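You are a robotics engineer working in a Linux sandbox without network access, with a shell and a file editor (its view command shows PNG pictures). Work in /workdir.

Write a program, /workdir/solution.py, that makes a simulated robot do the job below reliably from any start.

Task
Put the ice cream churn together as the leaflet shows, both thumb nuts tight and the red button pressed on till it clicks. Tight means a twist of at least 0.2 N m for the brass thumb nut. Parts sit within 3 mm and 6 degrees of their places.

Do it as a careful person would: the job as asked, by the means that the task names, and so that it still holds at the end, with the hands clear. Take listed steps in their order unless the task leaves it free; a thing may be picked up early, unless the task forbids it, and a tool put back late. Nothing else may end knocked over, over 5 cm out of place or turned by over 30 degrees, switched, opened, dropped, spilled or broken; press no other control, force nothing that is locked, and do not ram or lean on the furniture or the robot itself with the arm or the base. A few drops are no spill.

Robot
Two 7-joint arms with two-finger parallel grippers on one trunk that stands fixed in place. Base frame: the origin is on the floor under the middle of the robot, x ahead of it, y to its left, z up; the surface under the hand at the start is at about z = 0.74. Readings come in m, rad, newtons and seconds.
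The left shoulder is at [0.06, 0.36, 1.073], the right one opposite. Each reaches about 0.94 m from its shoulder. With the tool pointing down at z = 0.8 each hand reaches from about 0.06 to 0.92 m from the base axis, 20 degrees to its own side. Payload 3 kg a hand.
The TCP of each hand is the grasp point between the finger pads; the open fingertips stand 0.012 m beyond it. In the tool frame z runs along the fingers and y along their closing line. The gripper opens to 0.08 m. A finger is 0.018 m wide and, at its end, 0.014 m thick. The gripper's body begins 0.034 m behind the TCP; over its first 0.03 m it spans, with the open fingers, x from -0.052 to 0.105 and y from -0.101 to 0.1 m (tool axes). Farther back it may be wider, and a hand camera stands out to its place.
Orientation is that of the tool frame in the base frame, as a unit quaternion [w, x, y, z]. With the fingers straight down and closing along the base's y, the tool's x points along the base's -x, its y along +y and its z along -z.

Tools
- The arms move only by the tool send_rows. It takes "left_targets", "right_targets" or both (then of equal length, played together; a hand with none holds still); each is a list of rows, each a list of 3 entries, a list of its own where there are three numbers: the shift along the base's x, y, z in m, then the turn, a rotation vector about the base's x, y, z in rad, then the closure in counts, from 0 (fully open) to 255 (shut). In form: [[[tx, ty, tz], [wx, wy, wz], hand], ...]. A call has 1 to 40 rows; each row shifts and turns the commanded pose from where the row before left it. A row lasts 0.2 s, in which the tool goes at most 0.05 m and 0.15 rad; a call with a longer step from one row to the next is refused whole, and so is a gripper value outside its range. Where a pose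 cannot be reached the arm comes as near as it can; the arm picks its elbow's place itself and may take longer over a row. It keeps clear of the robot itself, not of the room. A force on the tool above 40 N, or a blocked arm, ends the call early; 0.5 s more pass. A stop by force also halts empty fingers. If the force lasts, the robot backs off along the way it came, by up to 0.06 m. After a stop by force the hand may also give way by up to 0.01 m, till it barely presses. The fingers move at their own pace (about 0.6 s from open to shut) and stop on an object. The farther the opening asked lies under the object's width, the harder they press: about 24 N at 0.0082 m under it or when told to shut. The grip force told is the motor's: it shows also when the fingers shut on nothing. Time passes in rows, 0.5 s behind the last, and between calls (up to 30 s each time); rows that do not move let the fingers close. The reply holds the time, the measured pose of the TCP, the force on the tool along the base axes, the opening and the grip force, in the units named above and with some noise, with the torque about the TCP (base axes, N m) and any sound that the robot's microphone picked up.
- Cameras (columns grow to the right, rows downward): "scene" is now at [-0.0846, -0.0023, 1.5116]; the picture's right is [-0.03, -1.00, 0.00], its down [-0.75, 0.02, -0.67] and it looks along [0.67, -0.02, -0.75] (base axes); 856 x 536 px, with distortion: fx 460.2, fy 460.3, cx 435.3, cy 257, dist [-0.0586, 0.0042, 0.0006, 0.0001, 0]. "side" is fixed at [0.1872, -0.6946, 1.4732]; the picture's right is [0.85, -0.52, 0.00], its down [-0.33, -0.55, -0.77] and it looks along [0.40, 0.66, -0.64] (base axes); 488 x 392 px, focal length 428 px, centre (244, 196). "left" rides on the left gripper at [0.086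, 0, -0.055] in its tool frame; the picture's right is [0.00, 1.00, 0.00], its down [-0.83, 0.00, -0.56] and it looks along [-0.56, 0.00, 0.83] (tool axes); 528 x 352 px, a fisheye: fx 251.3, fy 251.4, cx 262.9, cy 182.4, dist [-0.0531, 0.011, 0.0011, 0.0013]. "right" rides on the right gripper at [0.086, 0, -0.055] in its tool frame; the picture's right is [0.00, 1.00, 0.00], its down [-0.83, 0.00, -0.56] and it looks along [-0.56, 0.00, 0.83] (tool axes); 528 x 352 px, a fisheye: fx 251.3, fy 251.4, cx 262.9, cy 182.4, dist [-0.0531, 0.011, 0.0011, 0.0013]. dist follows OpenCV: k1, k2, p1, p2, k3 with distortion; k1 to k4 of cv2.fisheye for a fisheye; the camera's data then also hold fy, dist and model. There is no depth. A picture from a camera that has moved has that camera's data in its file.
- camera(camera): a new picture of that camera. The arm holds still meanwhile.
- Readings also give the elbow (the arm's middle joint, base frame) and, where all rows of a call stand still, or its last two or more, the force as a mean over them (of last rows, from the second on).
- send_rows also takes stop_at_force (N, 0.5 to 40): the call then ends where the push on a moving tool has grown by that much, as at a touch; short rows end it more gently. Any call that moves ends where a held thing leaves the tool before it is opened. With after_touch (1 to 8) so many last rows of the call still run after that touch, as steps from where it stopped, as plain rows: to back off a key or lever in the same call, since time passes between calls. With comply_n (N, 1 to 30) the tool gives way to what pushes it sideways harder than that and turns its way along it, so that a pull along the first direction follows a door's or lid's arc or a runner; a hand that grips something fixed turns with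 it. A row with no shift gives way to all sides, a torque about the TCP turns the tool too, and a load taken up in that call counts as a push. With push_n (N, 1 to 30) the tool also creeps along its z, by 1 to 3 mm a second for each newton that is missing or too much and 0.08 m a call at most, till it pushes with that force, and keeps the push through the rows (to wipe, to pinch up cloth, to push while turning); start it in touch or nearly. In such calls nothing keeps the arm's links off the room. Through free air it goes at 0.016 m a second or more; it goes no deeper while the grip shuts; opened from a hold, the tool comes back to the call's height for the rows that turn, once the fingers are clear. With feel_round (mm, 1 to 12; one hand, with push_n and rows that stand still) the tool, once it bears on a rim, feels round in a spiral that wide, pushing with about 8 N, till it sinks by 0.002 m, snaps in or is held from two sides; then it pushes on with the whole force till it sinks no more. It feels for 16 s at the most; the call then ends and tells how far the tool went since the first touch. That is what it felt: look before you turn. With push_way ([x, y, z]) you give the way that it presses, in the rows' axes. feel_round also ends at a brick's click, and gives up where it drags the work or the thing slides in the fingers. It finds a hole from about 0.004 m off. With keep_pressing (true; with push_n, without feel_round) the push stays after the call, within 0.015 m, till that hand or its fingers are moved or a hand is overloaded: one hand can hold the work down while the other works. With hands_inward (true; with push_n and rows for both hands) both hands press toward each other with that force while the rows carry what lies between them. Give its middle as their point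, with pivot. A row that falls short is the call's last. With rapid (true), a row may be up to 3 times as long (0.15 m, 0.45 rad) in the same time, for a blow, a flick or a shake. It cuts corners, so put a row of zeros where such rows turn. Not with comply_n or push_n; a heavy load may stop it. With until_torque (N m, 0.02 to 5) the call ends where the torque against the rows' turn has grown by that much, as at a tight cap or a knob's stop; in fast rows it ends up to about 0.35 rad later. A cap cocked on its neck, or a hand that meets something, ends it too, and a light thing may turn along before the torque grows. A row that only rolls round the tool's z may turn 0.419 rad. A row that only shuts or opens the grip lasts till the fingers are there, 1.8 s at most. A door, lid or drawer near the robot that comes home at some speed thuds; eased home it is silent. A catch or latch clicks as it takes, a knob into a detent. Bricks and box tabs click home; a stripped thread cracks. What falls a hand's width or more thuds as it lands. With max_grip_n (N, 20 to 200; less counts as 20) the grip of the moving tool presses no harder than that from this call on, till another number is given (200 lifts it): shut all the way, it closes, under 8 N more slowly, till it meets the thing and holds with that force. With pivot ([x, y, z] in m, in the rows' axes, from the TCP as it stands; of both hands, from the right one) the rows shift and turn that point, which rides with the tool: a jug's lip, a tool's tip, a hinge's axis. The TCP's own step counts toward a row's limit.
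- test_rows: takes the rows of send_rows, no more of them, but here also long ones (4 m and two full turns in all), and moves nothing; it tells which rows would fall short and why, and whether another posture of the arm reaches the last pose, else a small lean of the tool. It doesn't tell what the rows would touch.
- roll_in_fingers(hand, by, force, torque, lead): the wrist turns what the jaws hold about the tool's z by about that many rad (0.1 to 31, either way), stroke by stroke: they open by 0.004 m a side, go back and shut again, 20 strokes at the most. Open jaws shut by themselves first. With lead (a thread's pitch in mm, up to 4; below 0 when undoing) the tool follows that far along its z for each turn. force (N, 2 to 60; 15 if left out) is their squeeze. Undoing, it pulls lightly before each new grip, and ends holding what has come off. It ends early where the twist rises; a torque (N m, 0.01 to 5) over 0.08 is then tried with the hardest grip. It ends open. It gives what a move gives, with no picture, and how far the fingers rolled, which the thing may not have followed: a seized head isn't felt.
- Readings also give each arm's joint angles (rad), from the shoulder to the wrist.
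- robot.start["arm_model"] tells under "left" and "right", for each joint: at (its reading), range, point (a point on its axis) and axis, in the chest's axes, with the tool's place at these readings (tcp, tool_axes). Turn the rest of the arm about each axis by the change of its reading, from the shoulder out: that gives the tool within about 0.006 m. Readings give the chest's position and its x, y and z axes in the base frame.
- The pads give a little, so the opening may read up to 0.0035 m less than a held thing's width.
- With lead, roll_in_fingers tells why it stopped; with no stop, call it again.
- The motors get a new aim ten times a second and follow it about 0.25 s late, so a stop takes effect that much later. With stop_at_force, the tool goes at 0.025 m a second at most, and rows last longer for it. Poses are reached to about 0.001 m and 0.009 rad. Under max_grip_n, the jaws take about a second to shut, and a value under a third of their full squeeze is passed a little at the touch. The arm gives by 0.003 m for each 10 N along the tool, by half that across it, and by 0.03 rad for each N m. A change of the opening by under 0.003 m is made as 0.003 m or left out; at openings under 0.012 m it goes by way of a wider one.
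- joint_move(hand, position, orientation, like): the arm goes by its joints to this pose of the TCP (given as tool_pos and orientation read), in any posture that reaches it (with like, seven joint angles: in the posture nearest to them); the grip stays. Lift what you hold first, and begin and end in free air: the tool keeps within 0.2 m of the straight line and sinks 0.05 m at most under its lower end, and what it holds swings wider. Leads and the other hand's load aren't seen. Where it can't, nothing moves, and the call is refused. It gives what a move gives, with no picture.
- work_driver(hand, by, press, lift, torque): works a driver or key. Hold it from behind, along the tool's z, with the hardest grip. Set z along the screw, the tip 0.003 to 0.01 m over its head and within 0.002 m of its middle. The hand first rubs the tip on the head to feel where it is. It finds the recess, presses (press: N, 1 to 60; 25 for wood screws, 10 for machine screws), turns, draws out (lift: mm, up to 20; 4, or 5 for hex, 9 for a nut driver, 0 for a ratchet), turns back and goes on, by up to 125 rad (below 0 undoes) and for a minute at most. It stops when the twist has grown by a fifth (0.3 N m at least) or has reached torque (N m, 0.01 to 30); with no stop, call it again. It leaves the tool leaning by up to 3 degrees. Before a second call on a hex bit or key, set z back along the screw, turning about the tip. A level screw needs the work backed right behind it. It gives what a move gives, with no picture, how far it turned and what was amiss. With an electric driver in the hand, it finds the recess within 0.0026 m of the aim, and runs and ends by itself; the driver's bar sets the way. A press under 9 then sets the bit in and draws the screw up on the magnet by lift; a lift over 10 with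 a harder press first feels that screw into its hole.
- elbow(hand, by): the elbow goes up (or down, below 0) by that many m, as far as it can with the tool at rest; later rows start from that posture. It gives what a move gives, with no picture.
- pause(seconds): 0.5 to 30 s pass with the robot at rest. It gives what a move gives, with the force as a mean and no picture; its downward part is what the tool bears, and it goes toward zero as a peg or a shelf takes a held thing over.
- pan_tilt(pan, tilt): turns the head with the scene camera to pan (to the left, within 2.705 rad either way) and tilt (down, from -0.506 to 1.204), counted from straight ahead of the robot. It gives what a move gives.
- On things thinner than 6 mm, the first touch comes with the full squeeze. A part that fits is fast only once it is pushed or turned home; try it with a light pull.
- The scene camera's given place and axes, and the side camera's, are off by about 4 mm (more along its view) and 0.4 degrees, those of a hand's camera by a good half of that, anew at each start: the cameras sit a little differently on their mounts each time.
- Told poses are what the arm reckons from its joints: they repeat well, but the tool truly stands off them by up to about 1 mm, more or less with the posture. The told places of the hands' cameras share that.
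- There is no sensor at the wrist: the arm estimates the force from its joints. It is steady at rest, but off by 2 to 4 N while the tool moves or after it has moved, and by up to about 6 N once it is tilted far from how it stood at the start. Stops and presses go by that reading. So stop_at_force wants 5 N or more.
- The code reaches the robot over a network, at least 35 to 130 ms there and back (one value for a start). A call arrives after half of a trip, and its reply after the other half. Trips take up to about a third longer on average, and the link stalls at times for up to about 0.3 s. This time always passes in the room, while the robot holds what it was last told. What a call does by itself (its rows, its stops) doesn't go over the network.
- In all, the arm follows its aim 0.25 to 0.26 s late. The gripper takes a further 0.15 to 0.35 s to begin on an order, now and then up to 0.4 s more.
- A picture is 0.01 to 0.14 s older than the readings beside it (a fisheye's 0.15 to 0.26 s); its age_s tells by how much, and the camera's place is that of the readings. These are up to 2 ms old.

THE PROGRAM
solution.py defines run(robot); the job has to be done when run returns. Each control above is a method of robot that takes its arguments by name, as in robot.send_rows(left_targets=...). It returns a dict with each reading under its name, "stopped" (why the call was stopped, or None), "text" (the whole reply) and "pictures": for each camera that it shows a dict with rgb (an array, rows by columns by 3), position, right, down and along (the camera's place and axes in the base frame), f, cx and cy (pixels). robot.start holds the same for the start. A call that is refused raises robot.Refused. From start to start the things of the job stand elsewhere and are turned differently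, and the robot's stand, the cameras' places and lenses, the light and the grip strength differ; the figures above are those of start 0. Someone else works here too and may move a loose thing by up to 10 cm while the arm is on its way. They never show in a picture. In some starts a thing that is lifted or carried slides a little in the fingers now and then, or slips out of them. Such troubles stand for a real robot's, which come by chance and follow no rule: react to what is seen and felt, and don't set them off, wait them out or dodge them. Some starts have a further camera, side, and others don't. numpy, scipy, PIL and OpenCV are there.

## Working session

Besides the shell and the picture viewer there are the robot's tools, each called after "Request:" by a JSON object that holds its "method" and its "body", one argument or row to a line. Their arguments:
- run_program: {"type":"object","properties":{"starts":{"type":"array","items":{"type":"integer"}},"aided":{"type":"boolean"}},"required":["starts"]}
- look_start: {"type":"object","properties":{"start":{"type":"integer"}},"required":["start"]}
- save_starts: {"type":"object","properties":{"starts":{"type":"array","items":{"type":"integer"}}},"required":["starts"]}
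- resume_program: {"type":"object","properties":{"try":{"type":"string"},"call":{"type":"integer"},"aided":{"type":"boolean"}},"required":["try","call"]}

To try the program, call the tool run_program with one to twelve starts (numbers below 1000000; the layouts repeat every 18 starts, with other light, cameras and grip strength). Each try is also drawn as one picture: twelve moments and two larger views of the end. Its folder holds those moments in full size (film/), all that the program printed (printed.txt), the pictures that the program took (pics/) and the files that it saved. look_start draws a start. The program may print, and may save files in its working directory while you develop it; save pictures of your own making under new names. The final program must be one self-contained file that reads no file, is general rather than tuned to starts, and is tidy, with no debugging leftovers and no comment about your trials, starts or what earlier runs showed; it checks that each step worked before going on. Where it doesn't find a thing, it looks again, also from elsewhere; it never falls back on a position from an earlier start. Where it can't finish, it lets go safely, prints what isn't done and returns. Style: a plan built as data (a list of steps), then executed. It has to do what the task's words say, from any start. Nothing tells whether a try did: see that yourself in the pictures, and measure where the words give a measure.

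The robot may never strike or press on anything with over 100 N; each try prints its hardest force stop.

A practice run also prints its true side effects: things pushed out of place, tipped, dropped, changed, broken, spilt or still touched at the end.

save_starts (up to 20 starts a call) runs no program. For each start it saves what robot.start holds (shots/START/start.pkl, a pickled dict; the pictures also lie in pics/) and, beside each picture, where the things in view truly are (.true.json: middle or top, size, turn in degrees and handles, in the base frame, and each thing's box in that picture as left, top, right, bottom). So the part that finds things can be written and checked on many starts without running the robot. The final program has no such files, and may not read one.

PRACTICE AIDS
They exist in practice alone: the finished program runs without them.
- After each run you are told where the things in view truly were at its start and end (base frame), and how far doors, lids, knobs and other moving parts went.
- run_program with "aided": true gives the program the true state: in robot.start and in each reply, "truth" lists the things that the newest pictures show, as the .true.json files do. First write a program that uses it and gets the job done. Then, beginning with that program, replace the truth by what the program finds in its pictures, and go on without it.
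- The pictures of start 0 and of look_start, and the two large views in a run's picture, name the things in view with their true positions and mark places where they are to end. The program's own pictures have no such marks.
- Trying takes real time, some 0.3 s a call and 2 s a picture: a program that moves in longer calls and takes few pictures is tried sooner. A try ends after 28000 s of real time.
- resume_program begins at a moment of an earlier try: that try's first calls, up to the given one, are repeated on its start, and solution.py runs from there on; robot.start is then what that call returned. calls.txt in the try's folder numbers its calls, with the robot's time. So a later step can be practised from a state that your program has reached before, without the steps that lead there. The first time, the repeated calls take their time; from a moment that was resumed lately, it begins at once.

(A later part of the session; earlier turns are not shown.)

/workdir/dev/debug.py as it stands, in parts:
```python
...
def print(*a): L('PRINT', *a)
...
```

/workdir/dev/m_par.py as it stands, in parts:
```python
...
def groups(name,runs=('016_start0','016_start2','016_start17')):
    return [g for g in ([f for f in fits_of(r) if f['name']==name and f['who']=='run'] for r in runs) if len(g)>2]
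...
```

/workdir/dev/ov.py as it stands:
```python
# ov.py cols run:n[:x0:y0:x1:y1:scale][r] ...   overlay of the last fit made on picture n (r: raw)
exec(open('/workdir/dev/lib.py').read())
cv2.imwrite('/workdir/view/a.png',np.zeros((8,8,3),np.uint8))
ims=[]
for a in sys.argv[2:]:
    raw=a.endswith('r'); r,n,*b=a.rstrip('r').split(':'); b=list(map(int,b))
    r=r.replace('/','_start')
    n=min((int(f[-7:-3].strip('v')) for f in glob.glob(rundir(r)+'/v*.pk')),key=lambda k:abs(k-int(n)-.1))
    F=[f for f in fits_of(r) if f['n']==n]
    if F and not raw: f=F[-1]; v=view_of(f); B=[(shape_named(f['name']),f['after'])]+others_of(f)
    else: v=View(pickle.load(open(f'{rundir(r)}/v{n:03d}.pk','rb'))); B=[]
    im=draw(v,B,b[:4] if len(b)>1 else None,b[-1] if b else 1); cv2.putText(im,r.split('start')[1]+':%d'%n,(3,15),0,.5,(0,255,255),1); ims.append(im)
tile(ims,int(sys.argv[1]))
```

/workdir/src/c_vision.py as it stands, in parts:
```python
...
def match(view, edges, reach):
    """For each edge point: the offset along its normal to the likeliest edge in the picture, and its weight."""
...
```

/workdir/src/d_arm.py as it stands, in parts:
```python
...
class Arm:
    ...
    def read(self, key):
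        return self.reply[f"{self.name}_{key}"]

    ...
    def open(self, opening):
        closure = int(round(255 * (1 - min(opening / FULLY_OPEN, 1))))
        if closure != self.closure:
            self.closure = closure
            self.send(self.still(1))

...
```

Request:
{"method": "run_program", "body": {
  "starts": [106,107,111,112,113,114,115,116,117,124,129,142],
  "aided": true
}}

```text
start 106: the program ran to its end; ended at 569 s after 308 calls; force stops 0; side effects: none; picture: runs/029_start106/film.png
truly, at the start (base frame, m): wooden churn pail middle [0.74, 0.15, 0.815], turned -90.0 degrees; churn can middle [0.643, 0.395, 0.784], turned 115.0 degrees; churn paddle middle [0.818, 0.358, 0.821], turned -38.0 degrees; blue can lid middle [0.831, 0.502, 0.754], turned -102.0 degrees; red churn bridge middle [0.558, -0.134, 0.753], turned 89.0 degrees; churn crank middle [0.582, 0.098, 0.762], turned -35.0 degrees; brass thumb nut middle [0.876, 0.091, 0.748], turned -14.0 degrees; brass thumb nut middle [0.59, 0.178, 0.748], turned 158.0 degrees; red crank button middle [0.632, -0.179, 0.748], turned 35.0 degrees
truly, at the end (base frame, m): wooden churn pail middle [0.679, -0.078, 0.815], turned -71.0 degrees; churn can middle [0.679, -0.079, 0.796], turned 101.0 degrees; churn paddle middle [0.679, -0.078, 0.837], turned -71.0 degrees; blue can lid middle [0.679, -0.078, 0.847], turned -102.0 degrees; red churn bridge middle [0.679, -0.079, 0.879], turned 108.0 degrees; churn crank middle [0.582, 0.098, 0.762], turned -35.0 degrees; brass thumb nut middle [0.876, 0.091, 0.748], turned -14.0 degrees; brass thumb nut middle [0.649, 0.011, 0.882], turned 136.0 degrees; red crank button middle [0.632, -0.179, 0.748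], turned 35.0 degrees

start 107: the program ran to its end; ended at 787 s after 449 calls; force stops 0; side effects: none; picture: runs/029_start107/film.png
truly, at the start (base frame, m): wooden churn pail middle [0.524, 0.123, 0.815], turned 0.0 degrees; churn can middle [0.425, 0.303, 0.784], turned 62.0 degrees; churn paddle middle [0.628, 0.313, 0.821], turned 46.0 degrees; blue can lid middle [0.47, 0.461, 0.754], turned 56.0 degrees; red churn bridge middle [0.565, -0.261, 0.753], turned 76.0 degrees; churn crank middle [0.415, -0.118, 0.762], turned -9.0 degrees; brass thumb nut middle [0.68, 0.091, 0.748], turned 153.0 degrees; brass thumb nut middle [0.385, -0.182, 0.748], turned -76.0 degrees; red crank button middle [0.488, -0.095, 0.748], turned -131.0 degrees; churn leaflet middle [0.861, 0.145, 0.873], turned -84.0 degrees
truly, at the end (base frame, m): wooden churn pail middle [0.524, 0.123, 0.815], turned -6.0 degrees; churn can middle [0.524, 0.123, 0.796], turned 53.0 degrees; churn paddle middle [0.524, 0.123, 0.837], turned -6.0 degrees; blue can lid middle [0.524, 0.123, 0.847], turned 53.0 degrees; red churn bridge middle [0.524, 0.122, 0.879], turned 174.0 degrees; churn crank middle [0.52, 0.094, 0.913], turned -96.0 degrees; brass thumb nut middle [0.618, 0.113, 0.882], turned 118.0 degrees; brass thumb nut middle [0.431, 0.133, 0.882], turned -109.0 degrees; red crank button middle [0.524, 0.123, 0.92], turned -122.0 degrees

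start 111: the program ran to its end; ended at 967 s after 608 calls; force stops 0; side effects: none; picture: runs/029_start111/film.png
truly, at the start (base frame, m): wooden churn pail middle [0.69, 0.1, 0.815], turned -90.0 degrees; churn can middle [0.546, 0.522, 0.784], turned -152.0 degrees; churn paddle middle [0.692, 0.455, 0.821], turned 54.0 degrees; blue can lid middle [0.52, 0.175, 0.754], turned 105.0 degrees; red churn bridge middle [0.735, -0.109, 0.753], turned 23.0 degrees; churn crank middle [0.612, 0.302, 0.762], turned 86.0 degrees; brass thumb nut middle [0.817, 0.124, 0.748], turned 9.0 degrees; brass thumb nut middle [0.497, -0.217, 0.748], turned 109.0 degrees; red crank button middle [0.535, -0.123, 0.748], turned 52.0 degrees
truly, at the end (base frame, m): wooden churn pail middle [0.646, 0.035, 0.815], turned -96.0 degrees; churn can middle [0.646, 0.036, 0.796], turned -162.0 degrees; churn paddle middle [0.645, 0.036, 0.837], turned -5.0 degrees; blue can lid middle [0.646, 0.036, 0.847], turned 98.0 degrees; red churn bridge middle [0.646, 0.036, 0.879], turned 84.0 degrees; churn crank middle [0.675, 0.033, 0.913], turned -5.0 degrees; brass thumb nut middle [0.656, 0.129, 0.882], turned -23.0 degrees; brass thumb nut middle [0.635, -0.058, 0.882], turned 72.0 degrees; red crank button middle [0.645, 0.036, 0.919], turned 58.0 degrees

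start 112: the program ran to its end; ended at 782 s after 474 calls; force stops 0; side effects: none; picture: runs/029_start112/film.png
truly, at the start (base frame, m): wooden churn pail middle [0.767, 0.235, 0.815], turned -100.0 degrees; churn can middle [0.562, 0.249, 0.784], turned -30.0 degrees; churn paddle middle [0.517, 0.041, 0.821], turned 175.0 degrees; blue can lid middle [0.559, 0.409, 0.754], turned -143.0 degrees; red churn bridge middle [0.781, -0.339, 0.753], turned 66.0 degrees; churn crank middle [0.778, -0.059, 0.762], turned -18.0 degrees; brass thumb nut middle [0.652, -0.1, 0.748], turned -85.0 degrees; brass thumb nut middle [0.588, -0.168, 0.748], turned -116.0 degrees; red crank button middle [0.648, -0.162, 0.748], turned 4.0 degrees
truly, at the end (base frame, m): wooden churn pail middle [0.763, 0.235, 0.815], turned -114.0 degrees; churn can middle [0.764, 0.234, 0.796], turned -41.0 degrees; churn paddle middle [0.764, 0.235, 0.837], turned 155.0 degrees; blue can lid middle [0.764, 0.234, 0.847], turned -161.0 degrees; red churn bridge middle [0.764, 0.235, 0.879], turned 66.0 degrees; churn crank middle [0.791, 0.221, 0.913], turned -25.0 degrees; brass thumb nut middle [0.725, 0.149, 0.882], turned -110.0 degrees; brass thumb nut middle [0.802, 0.321, 0.882], turned -128.0 degrees; red crank button middle [0.764, 0.235, 0.919], turned 10.0 degrees

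start 113: the program ran to its end; ended at 867 s after 476 calls; force stops 0; side effects: none; picture: runs/029_start113/film.png
truly, at the start (base frame, m): wooden churn pail middle [0.73, -0.133, 0.815], turned 166.0 degrees; churn can middle [0.75, 0.32, 0.784], turned 53.0 degrees; churn paddle middle [0.712, 0.13, 0.821], turned 65.0 degrees; blue can lid middle [0.539, 0.245, 0.754], turned 172.0 degrees; red churn bridge middle [0.742, -0.4, 0.753], turned -115.0 degrees; churn crank middle [0.549, -0.127, 0.762], turned -103.0 degrees; brass thumb nut middle [0.57, 0.117, 0.748], turned -98.0 degrees; brass thumb nut middle [0.523, -0.255, 0.748], turned 45.0 degrees; red crank button middle [0.565, -0.003, 0.748], turned -84.0 degrees
truly, at the end (base frame, m): wooden churn pail middle [0.731, -0.136, 0.815], turned 154.0 degrees; churn can middle [0.732, -0.137, 0.796], turned 48.0 degrees; churn paddle middle [0.732, -0.138, 0.837], turned 63.0 degrees; blue can lid middle [0.732, -0.137, 0.847], turned 167.0 degrees; red churn bridge middle [0.732, -0.137, 0.879], turned -27.0 degrees; churn crank middle [0.746, -0.111, 0.913], turned 63.0 degrees; brass thumb nut middle [0.647, -0.095, 0.882], turned -142.0 degrees; brass thumb nut middle [0.816, -0.178, 0.882], turned 3.0 degrees; red crank button middle [0.732, -0.138, 0.919], turned -79.0 degrees

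start 114: the program ran to its end; ended at 983 s after 589 calls; force stops 0; side effects: none; picture: runs/029_start114/film.png
truly, at the start (base frame, m): wooden churn pail middle [0.665, 0.132, 0.815], turned 90.0 degrees; churn can middle [0.673, 0.334, 0.784], turned -14.0 degrees; churn paddle middle [0.82, 0.281, 0.821], turned -1.0 degrees; blue can lid middle [0.687, 0.537, 0.754], turned -128.0 degrees; red churn bridge middle [0.77, -0.06, 0.753], turned -1.0 degrees; churn crank middle [0.564, -0.172, 0.762], turned -86.0 degrees; brass thumb nut middle [0.76, -0.144, 0.748], turned -108.0 degrees; brass thumb nut middle [0.53, 0.032, 0.748], turned -137.0 degrees; red crank button middle [0.589, -0.281, 0.748], turned 169.0 degrees
truly, at the end (base frame, m): wooden churn pail middle [0.665, 0.131, 0.815], turned 86.0 degrees; churn can middle [0.665, 0.131, 0.796], turned -12.0 degrees; churn paddle middle [0.665, 0.132, 0.837], turned -4.0 degrees; blue can lid middle [0.665, 0.132, 0.847], turned -132.0 degrees; red churn bridge middle [0.665, 0.132, 0.879], turned -94.0 degrees; churn crank middle [0.695, 0.131, 0.913], turned -4.0 degrees; brass thumb nut middle [0.658, 0.037, 0.882], turned -134.0 degrees; brass thumb nut middle [0.671, 0.225, 0.882], turned 166.0 degrees; red crank button middle [0.665, 0.132, 0.919], turned 164.0 degrees

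start 115: the program ran to its end; ended at 795 s after 478 calls; force stops 0; side effects: none; picture: runs/029_start115/film.png
truly, at the start (base frame, m): wooden churn pail middle [0.589, 0.035, 0.815], turned -173.0 degrees; churn can middle [0.752, 0.419, 0.784], turned -54.0 degrees; churn paddle middle [0.791, 0.184, 0.821], turned -69.0 degrees; blue can lid middle [0.504, 0.416, 0.754], turned -26.0 degrees; red churn bridge middle [0.84, -0.191, 0.753], turned -5.0 degrees; churn crank middle [0.745, -0.009, 0.762], turned 89.0 degrees; brass thumb nut middle [0.575, 0.219, 0.748], turned -133.0 degrees; brass thumb nut middle [0.736, 0.098, 0.748], turned 174.0 degrees; red crank button middle [0.558, -0.186, 0.748], turned 46.0 degrees; churn leaflet middle [0.956, 0.093, 0.873], turned -91.0 degrees
truly, at the end (base frame, m): wooden churn pail middle [0.548, 0.017, 0.815], turned -179.0 degrees; churn can middle [0.549, 0.017, 0.796], turned -51.0 degrees; churn paddle middle [0.549, 0.016, 0.837], turned -89.0 degrees; blue can lid middle [0.549, 0.016, 0.847], turned -25.0 degrees; red churn bridge middle [0.549, 0.017, 0.879], turned 1.0 degrees; churn crank middle [0.548, 0.046, 0.913], turned 91.0 degrees; brass thumb nut middle [0.454, 0.016, 0.882], turned -160.0 degrees; brass thumb nut middle [0.642, 0.019, 0.882], turned 155.0 degrees; red crank button middle [0.549, 0.016, 0.92], turned 46.0 degrees

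start 116: the program ran to its end; ended at 3296 s after 361 calls; force stops 0; side effects: none; picture: runs/029_start116/film.png
truly, at the start (base frame, m): wooden churn pail middle [0.71, 0.098, 0.815], turned 88.0 degrees; churn can middle [0.489, 0.428, 0.784], turned 107.0 degrees; churn paddle middle [0.737, 0.272, 0.821], turned 98.0 degrees; blue can lid middle [0.731, 0.469, 0.754], turned -39.0 degrees; red churn bridge middle [0.715, -0.213, 0.753], turned 50.0 degrees; churn crank middle [0.573, -0.165, 0.762], turned 105.0 degrees; brass thumb nut middle [0.507, -0.312, 0.748], turned -74.0 degrees; brass thumb nut middle [0.454, 0.083, 0.748], turned -140.0 degrees; red crank button middle [0.541, -0.016, 0.748], turned 131.0 degrees; churn leaflet middle [0.944, 0.088, 0.873], turned -88.0 degrees
truly, at the end (base frame, m): wooden churn pail middle [0.71, 0.098, 0.815], turned 88.0 degrees; churn can middle [0.71, 0.097, 0.796], turned 99.0 degrees; churn paddle middle [0.729, 0.139, 0.865], turned 126.0 degrees; blue can lid middle [0.731, 0.469, 0.754], turned -39.0 degrees; red churn bridge middle [0.715, -0.213, 0.753], turned 50.0 degrees; churn crank middle [0.573, -0.165, 0.762], turned 105.0 degrees; brass thumb nut middle [0.507, -0.312, 0.748], turned -74.0 degrees; brass thumb nut middle [0.454, 0.083, 0.748], turned -140.0 degrees; red crank button middle [0.541, -0.016, 0.748], turned 131.0 degrees

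start 117: the program ran to its end; ended at 681 s after 411 calls; force stops 0; side effects: none; picture: runs/029_start117/film.png
truly, at the start (base frame, m): wooden churn pail middle [0.617, 0.068, 0.815], turned -63.0 degrees; churn can middle [0.524, 0.287, 0.784], turned 84.0 degrees; churn paddle middle [0.429, 0.155, 0.821], turned -95.0 degrees; blue can lid middle [0.686, 0.479, 0.754], turned 4.0 degrees; red churn bridge middle [0.662, -0.289, 0.753], turned -4.0 degrees; churn crank middle [0.614, -0.142, 0.762], turned -31.0 degrees; brass thumb nut middle [0.513, -0.117, 0.748], turned 87.0 degrees; brass thumb nut middle [0.461, -0.327, 0.748], turned 89.0 degrees; red crank button middle [0.503, -0.173, 0.748], turned 56.0 degrees; churn leaflet middle [0.884, 0.15, 0.873], turned -81.0 degrees
truly, at the end (base frame, m): wooden churn pail middle [0.616, 0.068, 0.815], turned -65.0 degrees; churn can middle [0.617, 0.067, 0.796], turned 94.0 degrees; churn paddle middle [0.617, 0.067, 0.837], turned -64.0 degrees; blue can lid middle [0.617, 0.067, 0.847], turned -4.0 degrees; red churn bridge middle [0.617, 0.067, 0.879], turned -64.0 degrees; churn crank middle [0.644, 0.079, 0.913], turned 26.0 degrees; brass thumb nut middle [0.576, 0.153, 0.882], turned 61.0 degrees; brass thumb nut middle [0.656, -0.017, 0.882], turned 76.0 degrees; red crank button middle [0.617, 0.067, 0.92], turned 52.0 degrees

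start 124: the program ran to its end; ended at 807 s after 473 calls; force stops 0; side effects: none; picture: runs/029_start124/film.png
truly, at the start (base frame, m): wooden churn pail middle [0.74, 0.15, 0.815], turned -90.0 degrees; churn can middle [0.643, 0.395, 0.784], turned 115.0 degrees; churn paddle middle [0.818, 0.357, 0.821], turned -38.0 degrees; blue can lid middle [0.831, 0.502, 0.754], turned -102.0 degrees; red churn bridge middle [0.558, -0.135, 0.753], turned 89.0 degrees; churn crank middle [0.582, 0.097, 0.762], turned -35.0 degrees; brass thumb nut middle [0.876, 0.091, 0.748], turned -14.0 degrees; brass thumb nut middle [0.59, 0.178, 0.748], turned 158.0 degrees; red crank button middle [0.632, -0.179, 0.748], turned 35.0 degrees
truly, at the end (base frame, m): wooden churn pail middle [0.693, -0.071, 0.815], turned -75.0 degrees; churn can middle [0.693, -0.071, 0.796], turned 99.0 degrees; churn paddle middle [0.693, -0.072, 0.837], turned -75.0 degrees; blue can lid middle [0.693, -0.072, 0.847], turned -111.0 degrees; red churn bridge middle [0.693, -0.071, 0.879], turned 105.0 degrees; churn crank middle [0.722, -0.064, 0.913], turned 15.0 degrees; brass thumb nut middle [0.718, -0.162, 0.882], turned -131.0 degrees; brass thumb nut middle [0.669, 0.02, 0.882], turned 122.0 degrees; red crank button middle [0.693, -0.071, 0.92], turned -9.0 degrees

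start 129: the program ran to its end; ended at 813 s after 479 calls; force stops 0; side effects: none; picture: runs/029_start129/film.png
truly, at the start (base frame, m): wooden churn pail middle [0.69, 0.1, 0.815], turned -90.0 degrees; churn can middle [0.546, 0.522, 0.784], turned -152.0 degrees; churn paddle middle [0.692, 0.455, 0.821], turned 54.0 degrees; blue can lid middle [0.52, 0.175, 0.754], turned 105.0 degrees; red churn bridge middle [0.735, -0.109, 0.753], turned 23.0 degrees; churn crank middle [0.612, 0.302, 0.762], turned 86.0 degrees; brass thumb nut middle [0.817, 0.124, 0.748], turned 9.0 degrees; brass thumb nut middle [0.497, -0.217, 0.748], turned 109.0 degrees; red crank button middle [0.535, -0.123, 0.748], turned 52.0 degrees
truly, at the end (base frame, m): wooden churn pail middle [0.643, 0.061, 0.815], turned -101.0 degrees; churn can middle [0.643, 0.061, 0.796], turned -163.0 degrees; churn paddle middle [0.643, 0.062, 0.837], turned 79.0 degrees; blue can lid middle [0.644, 0.061, 0.847], turned 97.0 degrees; red churn bridge middle [0.644, 0.061, 0.879], turned 79.0 degrees; churn crank middle [0.673, 0.056, 0.913], turned -11.0 degrees; brass thumb nut middle [0.662, 0.153, 0.882], turned -71.0 degrees; brass thumb nut middle [0.625, -0.031, 0.882], turned 81.0 degrees; red crank button middle [0.643, 0.062, 0.919], turned 56.0 degrees

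start 142: the program ran to its end; ended at 349 s after 109 calls; force stops 0; side effects: none; picture: runs/029_start142/film.png
truly, at the start (base frame, m): wooden churn pail middle [0.74, 0.15, 0.815], turned -90.0 degrees; churn can middle [0.643, 0.395, 0.784], turned 115.0 degrees; churn paddle middle [0.818, 0.358, 0.821], turned -38.0 degrees; blue can lid middle [0.831, 0.502, 0.754], turned -102.0 degrees; red churn bridge middle [0.558, -0.134, 0.753], turned 89.0 degrees; churn crank middle [0.582, 0.098, 0.762], turned -35.0 degrees; brass thumb nut middle [0.876, 0.091, 0.748], turned -14.0 degrees; brass thumb nut middle [0.59, 0.178, 0.748], turned 158.0 degrees; red crank button middle [0.632, -0.179, 0.748], turned 35.0 degrees
truly, at the end (base frame, m): wooden churn pail middle [0.681, -0.071, 0.815], turned -64.0 degrees; churn can middle [0.681, -0.072, 0.796], turned 117.0 degrees; churn paddle middle [0.818, 0.358, 0.821], turned -38.0 degrees; blue can lid middle [0.831, 0.502, 0.754], turned -102.0 degrees; red churn bridge middle [0.558, -0.134, 0.753], turned 89.0 degrees; churn crank middle [0.582, 0.098, 0.762], turned -35.0 degrees; brass thumb nut middle [0.876, 0.091, 0.748], turned -14.0 degrees; brass thumb nut middle [0.59, 0.178, 0.748], turned 158.0 degrees; red crank button middle [0.632, -0.179, 0.748], turned 35.0 degrees
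```

```bash
cd /workdir; python3 dev/sm.py 029 2>&1 | sed -E 's/T@(-?[0-9.]+):[^;]*/T@\1/g' | cut -c1-700
```

```text
106: SLIDE@20; can; pad; lid; relay; bri; nut; nut T@-1.6; !285 nut: no hand can bring nut to pail; !287 nut: no hand can bring nut to pail; !289 nut: no hand can bring nut to pail; !291 nut: no hand can bring nut to pail; !293 nut: no hand can bring nut to pail; !295 nut: no hand can bring nut to pail; !297 nut: no hand can bring nut to pail; !299 nut: no hand can bring nut to pail; !301 nut: no hand can bring nut to pail; !303 nut: no hand can bring nut to pail; !305 nut: no hand can bring nut to pail; !307 nut: no hand can bring nut to pail; !308 Not done: nut, crank, button; cpu81
107: !11 can: can does not lie as it did; can; pad; lid; bri; relay; elb; nut; nut T@-0.9; nut; nut T@-0.7; elb; cra p1; snap; but; but; !449 The churn is put together.; cpu46
111: SLIDE@20; can; pad; lid; relay; bri; relay; nut p3; nut T@-1.3; nut p1; nut T@-1.0; elb; !467 crank: crank has slid too far in fingers; relay; cra; but p12; snap; but; !608 The churn is put together.; cpu62
112: can; pad; lid; relay; elb; bri; nut p1; nut T@-1.0; nut p1; nut T@-0.8; relay; cra; but; snap; but; elb; !474 The churn is put together.; cpu39
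113: relay; can; relay; elb; pad; lid; bri; !148 nut: nut does not lie as it did; nut; nut T@-0.9; nut; nut T@-1.0; relay; elb; cra; but; snap; but; !476 The churn is put together.; cpu46
114: can; pad; !58 lid: lid does not lie as it did; lid; bri; elb; nut p1; nut T@-0.8; nut; nut T@-1.0; cra p1; !548 button: button does not go on p24; relay; but; snap; but; !589 The churn is put together.; cpu64
115: SLIDE@20; can; pad; lid; elb; relay; bri; relay; nut; nut T@-0.8; nut p1; nut T@-0.7; relay; elb; cra; snap; but; but; !478 The churn is put together.; cpu50
116: can; !42 paddle: paddle hangs loosely in fingers; !43 paddle: paddle is not in fingers; !78 paddle: paddle is nowhere to be seen; !110 paddle: paddle is nowhere to be seen; !139 paddle: paddle is not where it was; !171 paddle: paddle is nowhere to be seen; !203 paddle: paddle is nowhere to be seen; !232 paddle: paddle is not where it was; !264 paddle: paddle is nowhere to be seen; !296 paddle: paddle is nowhere to be seen; !331 paddle: paddle is not where it was; !360 paddle: paddle is not where it was; !361 Not done: paddle, lid, bridge, nut, nut, crank, button; cpu2383
117: can; pad; lid; bri; nut; nut T@-0.7; nut; nut T@-0.7; cra; snap; but; but; elb; !411 The churn is put together.; cpu36
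124: SLIDE@21; can; pad; lid; elb; bri; nut; nut T@-0.9; relay; nut p1; nut T@-0.8; cra; relay; but; snap; but; !473 The churn is put together.; cpu50
129: SLIDE@19; can; pad; lid; bri; relay; nut p1; nut T@-1.1; nut; nut T@-1.5; cra; but; snap; but; !479 The churn is put together.; cpu40
142: SLIDE@19; !39 can: can is not in fingers; !48 can: no hand can bring can to pail; !54 can: no hand can bring can to pail; !60 can: no hand can bring can to pail; !66 can: no hand can bring can to pail; !72 can: no hand can bring can to pail; !78 can: no hand can bring can to pail; !84 can: no hand can bring can to pail; !90 can: no hand can bring can to pail; !96 can: no hand can bring can to pail; !102 can: no hand can bring can to pail; !108 can: no hand can bring can to pail; !109 Not done: can, paddle, lid, bridge, nut, nut, crank, button; cpu215
```

```bash
cd /workdir && cat dev/lg.py; python3 dev/lg.py 029_start142 33 56 | cut -c1-230; echo ======; python3 dev/lg.py 029_start116 34 48 | cut -c1-230
```

```text
# lg.py run from to [skip-regex]
import sys,re,glob
f=glob.glob(f'/workdir/runs/*{sys.argv[1]}/log.txt')[0]; a,b=int(sys.argv[2]),int(sys.argv[3]); skip=sys.argv[4] if len(sys.argv)>4 else 'ZZZZ'
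n=0; out=[]
for l in open(f):
    m=re.match(r'#(\d+)',l); n=int(m[1]) if m else n
    if not a<=n<=b or re.search(' camera |>park|every row is in|'+skip,l): continue
    l=re.sub(r' q7=\S+| t=\S+|the commanded pose is now the measured one|\((left|right) hand\)','',l.strip()); l=re.sub(' +',' ',l)
    if not m: l=f' {n} '+l
    if '>settle' in l:
        k=len(out)
        while k and 'TRUE' in out[k-1]: k-=1
        if k and '>settle' in out[k-1]: out=out[:k-1]
    out.append(l[:420])
print('\n'.join(out))
#33 fetch>take>shut {left: 1,max_grip_n: 200} (602.9,406.5,92.2) F[1.5,0.7,0.6] Tz0.05 o=3.4 g=35.8
#34 put_on>fetch>take {left: 1} (602.9,406.5,92.2) F[1.4,0.5,0.4] Tz0.04 o=3.4 g=34.8
 35 fit take can q=0.78 (643.5,395.2,0.3) yaw 1.4 tilt 0.1 d=[ 0.2 -0.9 0.3] r=[-0.1 -0.1 0.8]
#36 put_on>travel {left: 40} (641.2,-52.3,201.1) F[0.9,-0.2,-2.1] Tz-0.06 o=3.1 g=35.6
 36 TRUE can (679,-66) z 107..196 yaw 113.0 tilt 1
#37 put_on>travel {left: 10} (642.0,-58.6,251.7) F[1.1,0.0,-3.5] Tz-0.07 o=2.8 g=34.8
 37 TRUE can (677,-72) z 147..243 yaw 116.0 tilt 4
 38 fit check_hold can q=0.09 (678.8,-71.9,159.1) yaw -2.9 tilt 0.8 d=[-0. -1.6 0. ] r=[ 0.5 -0.3 -1.1]
 38 fit check_hold can q=0.81 (675.1,-70.5,152.3) yaw -6.5 tilt 4.1 d=[3.1 0.2 1.7] r=[ 3.9 -0.6 2.5]
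 38 fit check_hold can q=0.84 (675.1,-70.7,152.2) yaw -2.4 tilt 4.1 d=[ 0.2 0.9 -9.2] r=[ 3.9 -0.5 -1.6]
 38 fit refine pail q=0.92 (681.4,-71.5,0.6) yaw 116.0 tilt 0.0 d=[ 0.1 -0.2 0.6] r=[-0. -0. -0.]
 38 fit check_churn pail q=0.94 (681.5,-71.6,0.3) yaw 116.0 tilt 0.0 d=[ 0. -0.1 0.3] r=[-0. -0. 0.]
#39 put_on {left: 11} (641.8,-60.0,132.2) F[1.0,-0.7,-0.4] Tz-0.09 o=0.0 g=27.0 stopped in row 10 : the held thing left the tool; 
 39 TRUE can (681,-72) z 12..100 yaw 117.0 tilt 0
 39 PRINT can: the can is not in the fingers
#40 trace>look_at>travel {left: 7} (681.5,-72.9,280.1) F[0.6,0.1,-2.4] Tz-0.06 o=0.0 g=26.7
#41 travel>_o>open {left: 1} (681.5,-72.8,280.2) F[0.6,0.1,-2.4] Tz-0.06 o=79.7 g=0.1
 42 fit refine pail q=0.81 (681.3,-71.0,-0.1) yaw 116.0 tilt 0.0 d=[-0.2 0.6 -0.1] r=[-0. 0. 0.]
 42 detect can 0.3s 0.71 (681.0,-67.9,16.6) yaw 116.7 tilt 2.0; 0.70 (680.5,-68.2,16.3) yaw 116.3 tilt 2.0
#43 inspect>look_at>travel {left: 6} (680.7,-70.6,235.3) F[1.6,0.0,-0.4] Tz-0.01 o=79.7 g=0.1
 44 fit refine pail q=0.88 (681.8,-71.0,-0.1) yaw 116.1 tilt 0.0 d=[ 0.5 -0.1 -0.1] r=[-0. 0. 0.]
 44 detect can 0.9s 0.31 (680.9,-73.8,0.0) yaw 4.7 tilt 0.0; 0.27 (676.7,-75.9,0.0) yaw 4.2 tilt 0.0
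 44 detect can 3.3s 0.31 (680.9,-73.8,0.0) yaw 4.7 tilt 0.0; 0.27 (676.7,-75.9,0.0) yaw 4.2 tilt 0.0
 44 detect crank 0.6s 0.94 (558.5,113.7,0.0) yaw -34.7 tilt 0.0
#45 inspect>look_at>travel {left: 7} (680.9,-69.2,155.0) F[1.4,-0.2,-1.7] Tz-0.03 o=79.7 g=0.0
 46 fit refine can q=0.78 (681.7,-69.7,12.8) yaw 2.2 tilt 0.8 d=[ 0.3 -0.9 -3.7] r=[-1.1 -0.5 1.5]
 46 detect can 1.4s 0.54 (681.3,-71.9,0.0) yaw -0.7 tilt 0.0; 0.32 (714.9,-69.1,44.4) yaw -65.1 tilt 91.1
 46 detect crank 0.5s 0.89 (558.0,114.1,0.0) yaw -34.6 tilt 0.0; 0.88 (558.0,114.1,0.0) yaw -34.6 tilt 0.0
#47 inspect>look_at>travel {left: 4} (680.9,-70.2,155.1) F[2.3,-0.1,-1.5] Tz-0.02 o=79.7 g=0.0
 48 fit refine can q=0.79 (681.9,-69.8,13.3) yaw 1.1 tilt 0.9 d=[ 0.2 -0.1 0.4] r=[ 0.1 -0.1 0.4]
 48 detect can 1.5s 0.54 (681.4,-72.1,0.0) yaw -2.9 tilt 0.0; 0.33 (713.4,-69.9,46.9) yaw -62.5 tilt 92.7
 48 detect crank 0.5s 0.88 (557.9,114.2,0.0) yaw -34.6 tilt 0.0; 0.87 (557.9,114.2,0.0) yaw -34.6 tilt 0.0
 48 PRINT can: no hand can bring the can to the pail
#49 inspect>look_at>travel {left: 6} (681.0,-70.6,235.2) F[2.3,0.3,-1.9] Tz-0.06 o=79.7 g=0.1
 50 fit refine pail q=0.88 (681.5,-70.9,-0.3) yaw 116.1 tilt 0.0 d=[-0.3 0.1 -0.3] r=[0. 0. 0.]
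 50 detect can 0.7s 0.30 (680.4,-73.6,0.0) yaw 4.8 tilt 0.0; 0.12 (677.8,-53.9,0.0) yaw 6.0 tilt 0.0
 50 detect can 3.0s 0.30 (680.4,-73.6,0.0) yaw 4.8 tilt 0.0; 0.26 (697.8,-39.9,42.4) yaw -27.8 tilt 88.5
 50 detect crank 0.5s 0.91 (558.0,113.9,0.0) yaw -34.6 tilt 0.0
#51 inspect>look_at>travel {left: 7} (681.3,-70.2,154.8) F[1.2,0.4,-1.6] Tz0.05 o=79.7 g=0.1
 52 fit refine can q=0.78 (681.9,-69.6,13.0) yaw -0.9 tilt 0.9 d=[-0. 0.1 -0.3] r=[-0. -0. -1.5]
 52 detect can 1.6s 0.57 (681.4,-71.9,0.0) yaw -1.2 tilt 0.0; 0.30 (714.0,-70.5,46.4) yaw -64.3 tilt 92.3
 52 detect crank 0.5s 0.88 (557.8,114.2,0.0) yaw -34.6 tilt 0.0; 0.87 (557.8,114.2,0.0) yaw -34.6 tilt 0.0
#53 inspect>look_at>travel {left: 4} (681.3,-70.2,154.9) F[1.2,0.3,-1.6] Tz0.06 o=79.7 g=0.0
 54 fit refine can q=0.78 (682.2,-69.8,12.9) yaw 0.2 tilt 0.9 d=[ 0.2 -0.1 -0.1] r=[-0. -0. -0.4]
 54 detect can 1.5s 0.58 (681.6,-72.0,0.0) yaw -1.0 tilt 0.0; 0.27 (713.9,-69.6,45.8) yaw -63.7 tilt 92.0
 54 detect crank 0.5s 0.87 (558.0,114.0,0.0) yaw -34.5 tilt 0.0; 0.86 (558.0,114.0,0.0) yaw -34.5 tilt 0.0
 54 PRINT can: no hand can bring the can to the pail
#55 inspect>look_at>travel {left: 6} (681.0,-70.3,234.6) F[1.3,0.5,0.3] Tz0.01 o=79.7 g=0.1
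 56 fit refine pail q=0.90 (681.8,-71.1,-0.2) yaw 116.1 tilt 0.0 d=[ 0.3 -0.1 -0.2] r=[-0. 0. 0.]
 56 detect can 0.8s 0.30 (678.4,-74.1,0.0) yaw -4.6 tilt 0.0; 0.18 (683.1,-55.3,0.0) yaw 3.6 tilt 0.0
 56 detect can 2.9s 0.31 (702.8,-44.4,48.0) yaw -32.4 tilt 93.5; 0.30 (678.4,-74.1,0.0) yaw -4.6 tilt 0.0
 56 detect crank 0.5s 0.94 (558.2,113.8,0.0) yaw -34.6 tilt 0.0
======
#34 put_on>fetch>take {left: 3} (736.6,270.5,171.6) F[0.2,0.0,0.4] Tz0.07 o=32.0 g=0.0
 35 fit refine paddle q=0.96 (737.6,270.5,-0.5) yaw 8.3 tilt 0.0 d=[ 0. -0.2 -0.5] r=[-0. 0. -0.1]
#37 fetch>take>settle {left: 4} (738.1,270.1,146.4) F[0.4,-0.8,0.5] Tz-0.03 o=32.0 g=0.1
#38 fetch>take>shut {left: 1,max_grip_n: 200} (738.1,270.1,146.4) F[0.4,-0.8,0.5] Tz-0.04 o=7.6 g=24.8
 38 TRUE paddle (738,272) z 0..163 yaw 98.0 tilt 0
#39 put_on>fetch>take {left: 1} (738.1,270.1,146.4) F[0.3,-0.7,0.5] Tz-0.04 o=7.6 g=24.6
 40 fit take paddle q=0.94 (737.8,270.4,-0.0) yaw 8.3 tilt 0.1 d=[-0.3 -0.2 -0. ] r=[-0. 0.1 0. ]
#41 put_on>travel {left: 27} (708.9,95.4,305.8) F[0.3,-0.4,-1.2] Tz-0.15 o=4.3 g=24.9
 41 TRUE paddle (711,105) z 134..298 yaw 88.0 tilt 1
 42 fit check_hold paddle q=0.27 (709.3,97.5,159.3) yaw -3.8 tilt 0.1 d=[1.5 0.2 0. ] r=[-0.3 0.1 2.3]
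 42 fit check_hold paddle q=0.36 (710.2,100.6,157.5) yaw -2.2 tilt 0.5 d=[ 3.5 1.4 -1.1] r=[-0.2 0.5 0.6]
 42 fit check_hold paddle q=0.39 (712.8,98.3,151.2) yaw -0.5 tilt 1.9 d=[ 5.4 -0.7 -5.8] r=[-1.9 -1. -1.1]
 42 PRINT paddle: the paddle hangs loosely in the fingers
#43 put_back>set_down>travel {left: 26} (622.2,128.6,296.7) F[0.9,-0.6,0.9] Tz0.01 o=0.0 g=19.5 stopped in row 10 : the held thing left the tool; 
 43 TRUE can (710,97) z 12..100 yaw 99.0 tilt 0
 43 TRUE paddle (703,142) z 71..258 yaw 129.0 tilt 40
 43 PRINT paddle: the paddle is not in the fingers
#44 trace>look_at>travel {left: 5} (622.4,128.9,279.4) F[-1.0,-0.1,0.1] Tz0.14 o=0.0 g=19.3
 44 TRUE paddle (729,139) z 57..193 yaw 126.0 tilt 76
#45 travel>_o>open {left: 1} (622.3,128.8,279.5) F[-1.3,-0.9,-0.5] Tz0.02 o=79.9 g=0.2
 46 fit refine pail q=0.68 (709.8,95.9,0.2) yaw 88.6 tilt 0.0 d=[-0.1 -0.4 0.2] r=[-0. 0. 0.2]
 46 fit refine pail q=0.68 (709.8,95.9,0.2) yaw 88.6 tilt 0.0 d=[-0.1 -0.4 0.2] r=[-0. 0. 0.2]
 46 detect paddle 0.3s 0.47 (736.0,123.6,-5.3) yaw 148.0 tilt 6.0; 0.44 (721.8,126.5,-3.2) yaw 78.4 tilt 4.7
 46 detect paddle 0.3s 0.47 (736.0,123.6,-5.3) yaw 148.0 tilt 6.0; 0.44 (721.8,126.5,-3.2) yaw 78.4 tilt 4.7
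 46 detect paddle 0.5s 0.35 (694.6,109.6,99.5) yaw 160.5 tilt 3.1; 0.34 (718.9,81.3,77.7) yaw 122.0 tilt 9.8
 46 detect paddle 12.5s 0.44 (695.4,56.8,0.0) yaw 33.9 tilt 0.0; 0.28 (728.8,-76.4,28.9) yaw -27.1 tilt 89.7
#48 pan_tilt fetch>find>survey {pan: 0.05,tilt: 0.8}
```

```bash
cd /workdir && cat > /tmp/sl.py <<'E'
import glob,re
for d in sorted(glob.glob('runs/0[12][0-9]_*')):
    if int(d[5:8])<15: continue
    try: L=open(d+'/log.txt').read().split('\n')
    except: continue
    hist=[];part=None
    for l in L:
        m=re.search(r'fit take (\w+)',l)
        if m: part=m[1]
        m=re.match(r'#(\d+) +(\S+) \{\w+: (\d+).* t=(\S+) \(([-\d.]+),([-\d.]+),([-\d.]+)\).* o=(\S+) g=(\S+)',l)
        if not m: continue
        if 'take>shut' in l: hist=[]; t0=float(m[4])
        r=re.search(r'stopped in row (\d+)',l)
        if hist or 'take>shut' in l: hist.append(f"{m[2].split('>')[-1]}[{r[1]+'/' if r else ''}{m[3]}] +{float(m[4])-t0:.0f}s z{float(m[7]):.0f} o{m[8]}")
        if 'left the tool' in l: print(d[5:].replace('_start','/'),part,'g'+m[9],' | '.join(hist[1:2]+hist[2:][-3:]))
E
python3 /tmp/sl.py
```

```text
015/0 paddle g17.3 
015/16 lid g16.0 
018/0 nut g17.3 
018/13 crank g23.6 
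018/17 lid g19.0 
018/17 nut g20.9 
018/3 bridge g0.1 
018/7 bridge g0.0 
018/7 nut g17.3 
020/12 crank g27.9 take[1] +1s z14 o24.5 | travel[7/15] +3s z38 o0.0
020/17 can g21.3 take[1] +1s z91 o3.5 | travel[4/33] +2s z115 o0.0
020/7 can g17.3 take[1] +1s z92 o3.6 | travel[9/40] +4s z116 o0.0
020/9 crank g20.6 take[1] +1s z36 o19.5 | travel[4/10] +2s z60 o0.0
021/3 lid g17.2 take[1] +1s z26 o27.4 | travel[5/15] +2s z51 o0.0
024/3 crank g18.4 take[1] +1s z19 o19.4 | travel[23/23] +6s z59 o0.0
024/6 paddle g18.5 take[1] +1s z32 o10.6 | travel[4/40] +2s z108 o0.0
024/6 paddle g18.4 take[1] +1s z30 o10.9 | travel[4/39] +2s z106 o0.0
025/22 crank g22.6 take[1] +1s z14 o24.8 | travel[15/30] +5s z164 o0.0
025/30 lid g21.0 take[1] +1s z27 o27.2 | travel[11/40] +4s z51 o0.0
025/30 crank g22.2 take[1] +1s z15 o24.6 | travel[15/27] +5s z191 o0.0
025/30 crank g21.6 take[1] +1s z19 o19.0 | travel[4/31] +2s z57 o0.0
025/32 nut g20.7 take[1] +1s z17 o26.3 | travel[6/30] +3s z90 o0.0
025/32 nut g19.9 take[1] +1s z21 o25.7 | travel[4/13] +4s z45 o0.0
025/32 nut g18.4 take[1] +1s z18 o25.7 | travel[5/23] +3s z44 o0.0
026/0 nut g18.5 take[1] +1s z19 o25.8 | travel[18/22] +6s z43 o0.0
026/3 nut g16.5 take[1] +1s z18 o25.8 | travel[37/39] +9s z43 o0.0
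026/3 nut g16.4 take[1] +1s z19 o26.6 | travel[4/30] +2s z43 o0.0
026/3 nut g17.6 take[1] +1s z17 o26.4 | travel[10/38] +4s z40 o0.0
026/3 button g17.5 take[1] +1s z17 o19.0 | travel[10/26] +3s z54 o0.0
026/3 crank g16.4 take[1] +1s z36 o19.5 | travel[20/34] +5s z100 o0.0
027/24 can g30.2 take[1] +1s z92 o3.3 | travel[5/38] +2s z146 o0.0
027/24 lid g32.5 take[1] +1s z26 o26.6 | travel[15/40] +4s z50 o0.0
027/24 nut g31.9 take[1] +1s z17 o25.5 | travel[6/25] +3s z41 o0.0
027/27 nut g18.0 take[1] +1s z16 o25.6 | travel[8/28] +3s z105 o0.0
029/116 paddle g19.5 take[1] +1s z146 o7.6 | travel[27] +7s z306 o4.3 | travel[10/26] +10s z297 o0.0
029/142 can g27.0 take[1] +1s z92 o3.4 | travel[40] +10s z201 o3.1 | travel[10] +12s z252 o2.8 | put_on[10/11] +15s z132 o0.0
```

```bash
cd /workdir && python3 dev/ov.py 3 029/116:40r 029/116:42r 029/116:46r 029/142:35r 029/142:38r 029/142:42r
```

```text
(no output)
```

View /workdir/view/a.png

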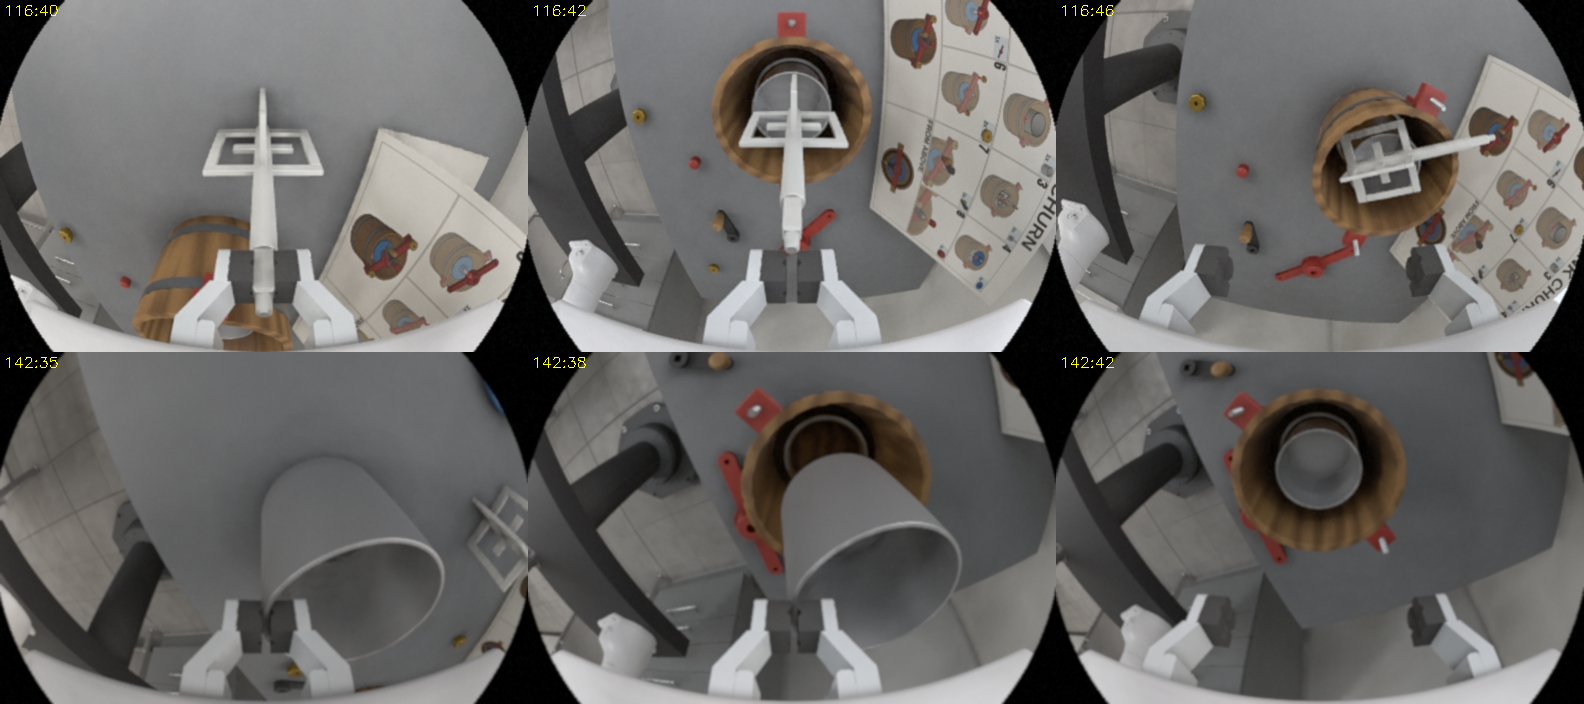

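```bash
cd /workdir && cat > /tmp/sl2.py <<'E'
import glob,re,collections
import numpy as np
R=collections.defaultdict(list)
for d in sorted(glob.glob('runs/02[0579]_*')):
    L=open(d+'/log.txt').read().split('\n')
    part=None;cur=None
    for l in L:
        m=re.search(r'fit take (\w+)',l)
        if m: part=m[1]; cur=dict(run=d[6:].replace('_start','/'),part=part,z0=z,o0=o,t0=t,g=g,ev=[]); R[part].append(cur); tl=float(re.search(r'tilt (\S+)',l)[1]); cur['up']=tl<5
        m=re.match(r'#(\d+) +(\S+) \{\w+: (\d+).* t=(\S+) \(([-\d.]+),([-\d.]+),([-\d.]+)\).* o=(\S+) g=(\S+)',l)
        if m:
            t,x,y,z,o,g=map(float,m.groups()[3:])
            if g<5 or o<.5: cur=None
        m=re.search(r'TRUE (\w+) \((-?\d+),(-?\d+)\) z (-?\d+)\.\.(\d+) yaw \S+ tilt (\S+)',l)
        if m and cur and m[1]==part and abs(int(m[2])-x)+abs(int(m[3])-y)<70: cur['ev'].append((round(t-cur['t0']),round(z-cur['z0']-int(m[4])),int(float(m[6])),round(o-cur['o0'],1)))
for p,C in R.items():
    C=[c for c in C if c['up'] and c['ev']]
    if p=='pail': continue
    print(p,len(C),collections.Counter(min(max(e[1] for e in c['ev'][:4]),9) for c in C).most_common())
    for c in C:
        if 3<max(e[1] for e in c['ev'][:4]) and c['run'] not in('27/3','27/5','27/6','27/10','27/11'): print('   ',c['run'],'g',c['g'],c['ev'][:5])
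E
python3 /tmp/sl2.py
```

```text
can 44 [(1, 26), (2, 11), (0, 3), (7, 1), (6, 1), (4, 1), (9, 1)]
    20/8 g 44.2 [(9, 7, 1, -0.4), (10, 7, 1, -0.4), (13, 5, 0, -0.4), (14, 4, 0, -0.4), (16, 4, 0, -0.4)]
    25/18 g 37.3 [(8, 6, 2, -0.4), (11, 5, 0, -0.4), (12, 5, 0, -0.4), (14, 5, 1, -0.4), (17, 4, 0, -0.4)]
    29/116 g 25.2 [(9, 1, 1, 0.0), (10, 1, 1, 0.0), (14, 4, 1, -0.4), (15, 3, 1, -0.7), (16, 3, 1, -0.7)]
    29/142 g 34.8 [(9, 2, 1, -0.3), (11, 12, 4, -0.6)]
paddle 45 [(0, 25), (1, 19), (9, 1)]
    29/116 g 24.6 [(6, 25, 1, -3.3)]
lid 41 [(0, 24), (1, 15), (8, 1), (4, 1)]
    20/15 g 33.9 [(8, 8, 0, -0.5), (9, 8, 0, -0.5), (11, 8, 0, -0.5), (12, 8, 0, -0.5), (13, 8, 0, -0.5)]
    29/124 g 42.4 [(9, 0, 0, 0.0), (11, 3, 0, -0.4), (13, 3, 0, -0.4), (14, 4, 0, -0.4), (16, 3, 0, -0.4)]
bridge 55 [(1, 28), (0, 22), (3, 2), (4, 2), (6, 1)]
    20/17 g 27.0 [(7, 4, 0, -0.3), (9, 4, 1, -0.3), (10, 4, 0, -0.3), (12, 4, 0, -0.3), (20, 3, 0, -0.3)]
    20/8 g 44.5 [(7, 4, 0, -0.5), (7, 4, 0, -0.5), (8, 3, 0, -0.5), (8, 3, 0, -0.5), (10, 3, 0, -0.5)]
    27/27 g 25.5 [(8, 6, 0, -0.7), (8, 6, 0, -0.7), (9, 5, 0, -0.7), (11, 6, 0, -0.7), (12, 6, 0, -0.7)]
nut 110 [(0, 87), (1, 13), (3, 4), (4, 2), (-127, 1), (6, 1), (8, 1), (7, 1)]
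    20/0 g 23.6 [(9, 3, 1, 0.0), (10, 4, 1, 0.0), (11, 3, 1, 0.0)]
crank 66 [(0, 40), (1, 19), (3, 2), (4, 2), (-14, 2), (5, 1)]
    20/15 g 34.1 [(8, 5, 4, 0.0), (10, 0, 1, 0.0), (11, 1, 1, 0.0), (13, 1, 1, 0.0), (14, 1, 1, 0.0)]
button 55 [(0, 44), (1, 9), (-2, 1), (2, 1)]
```

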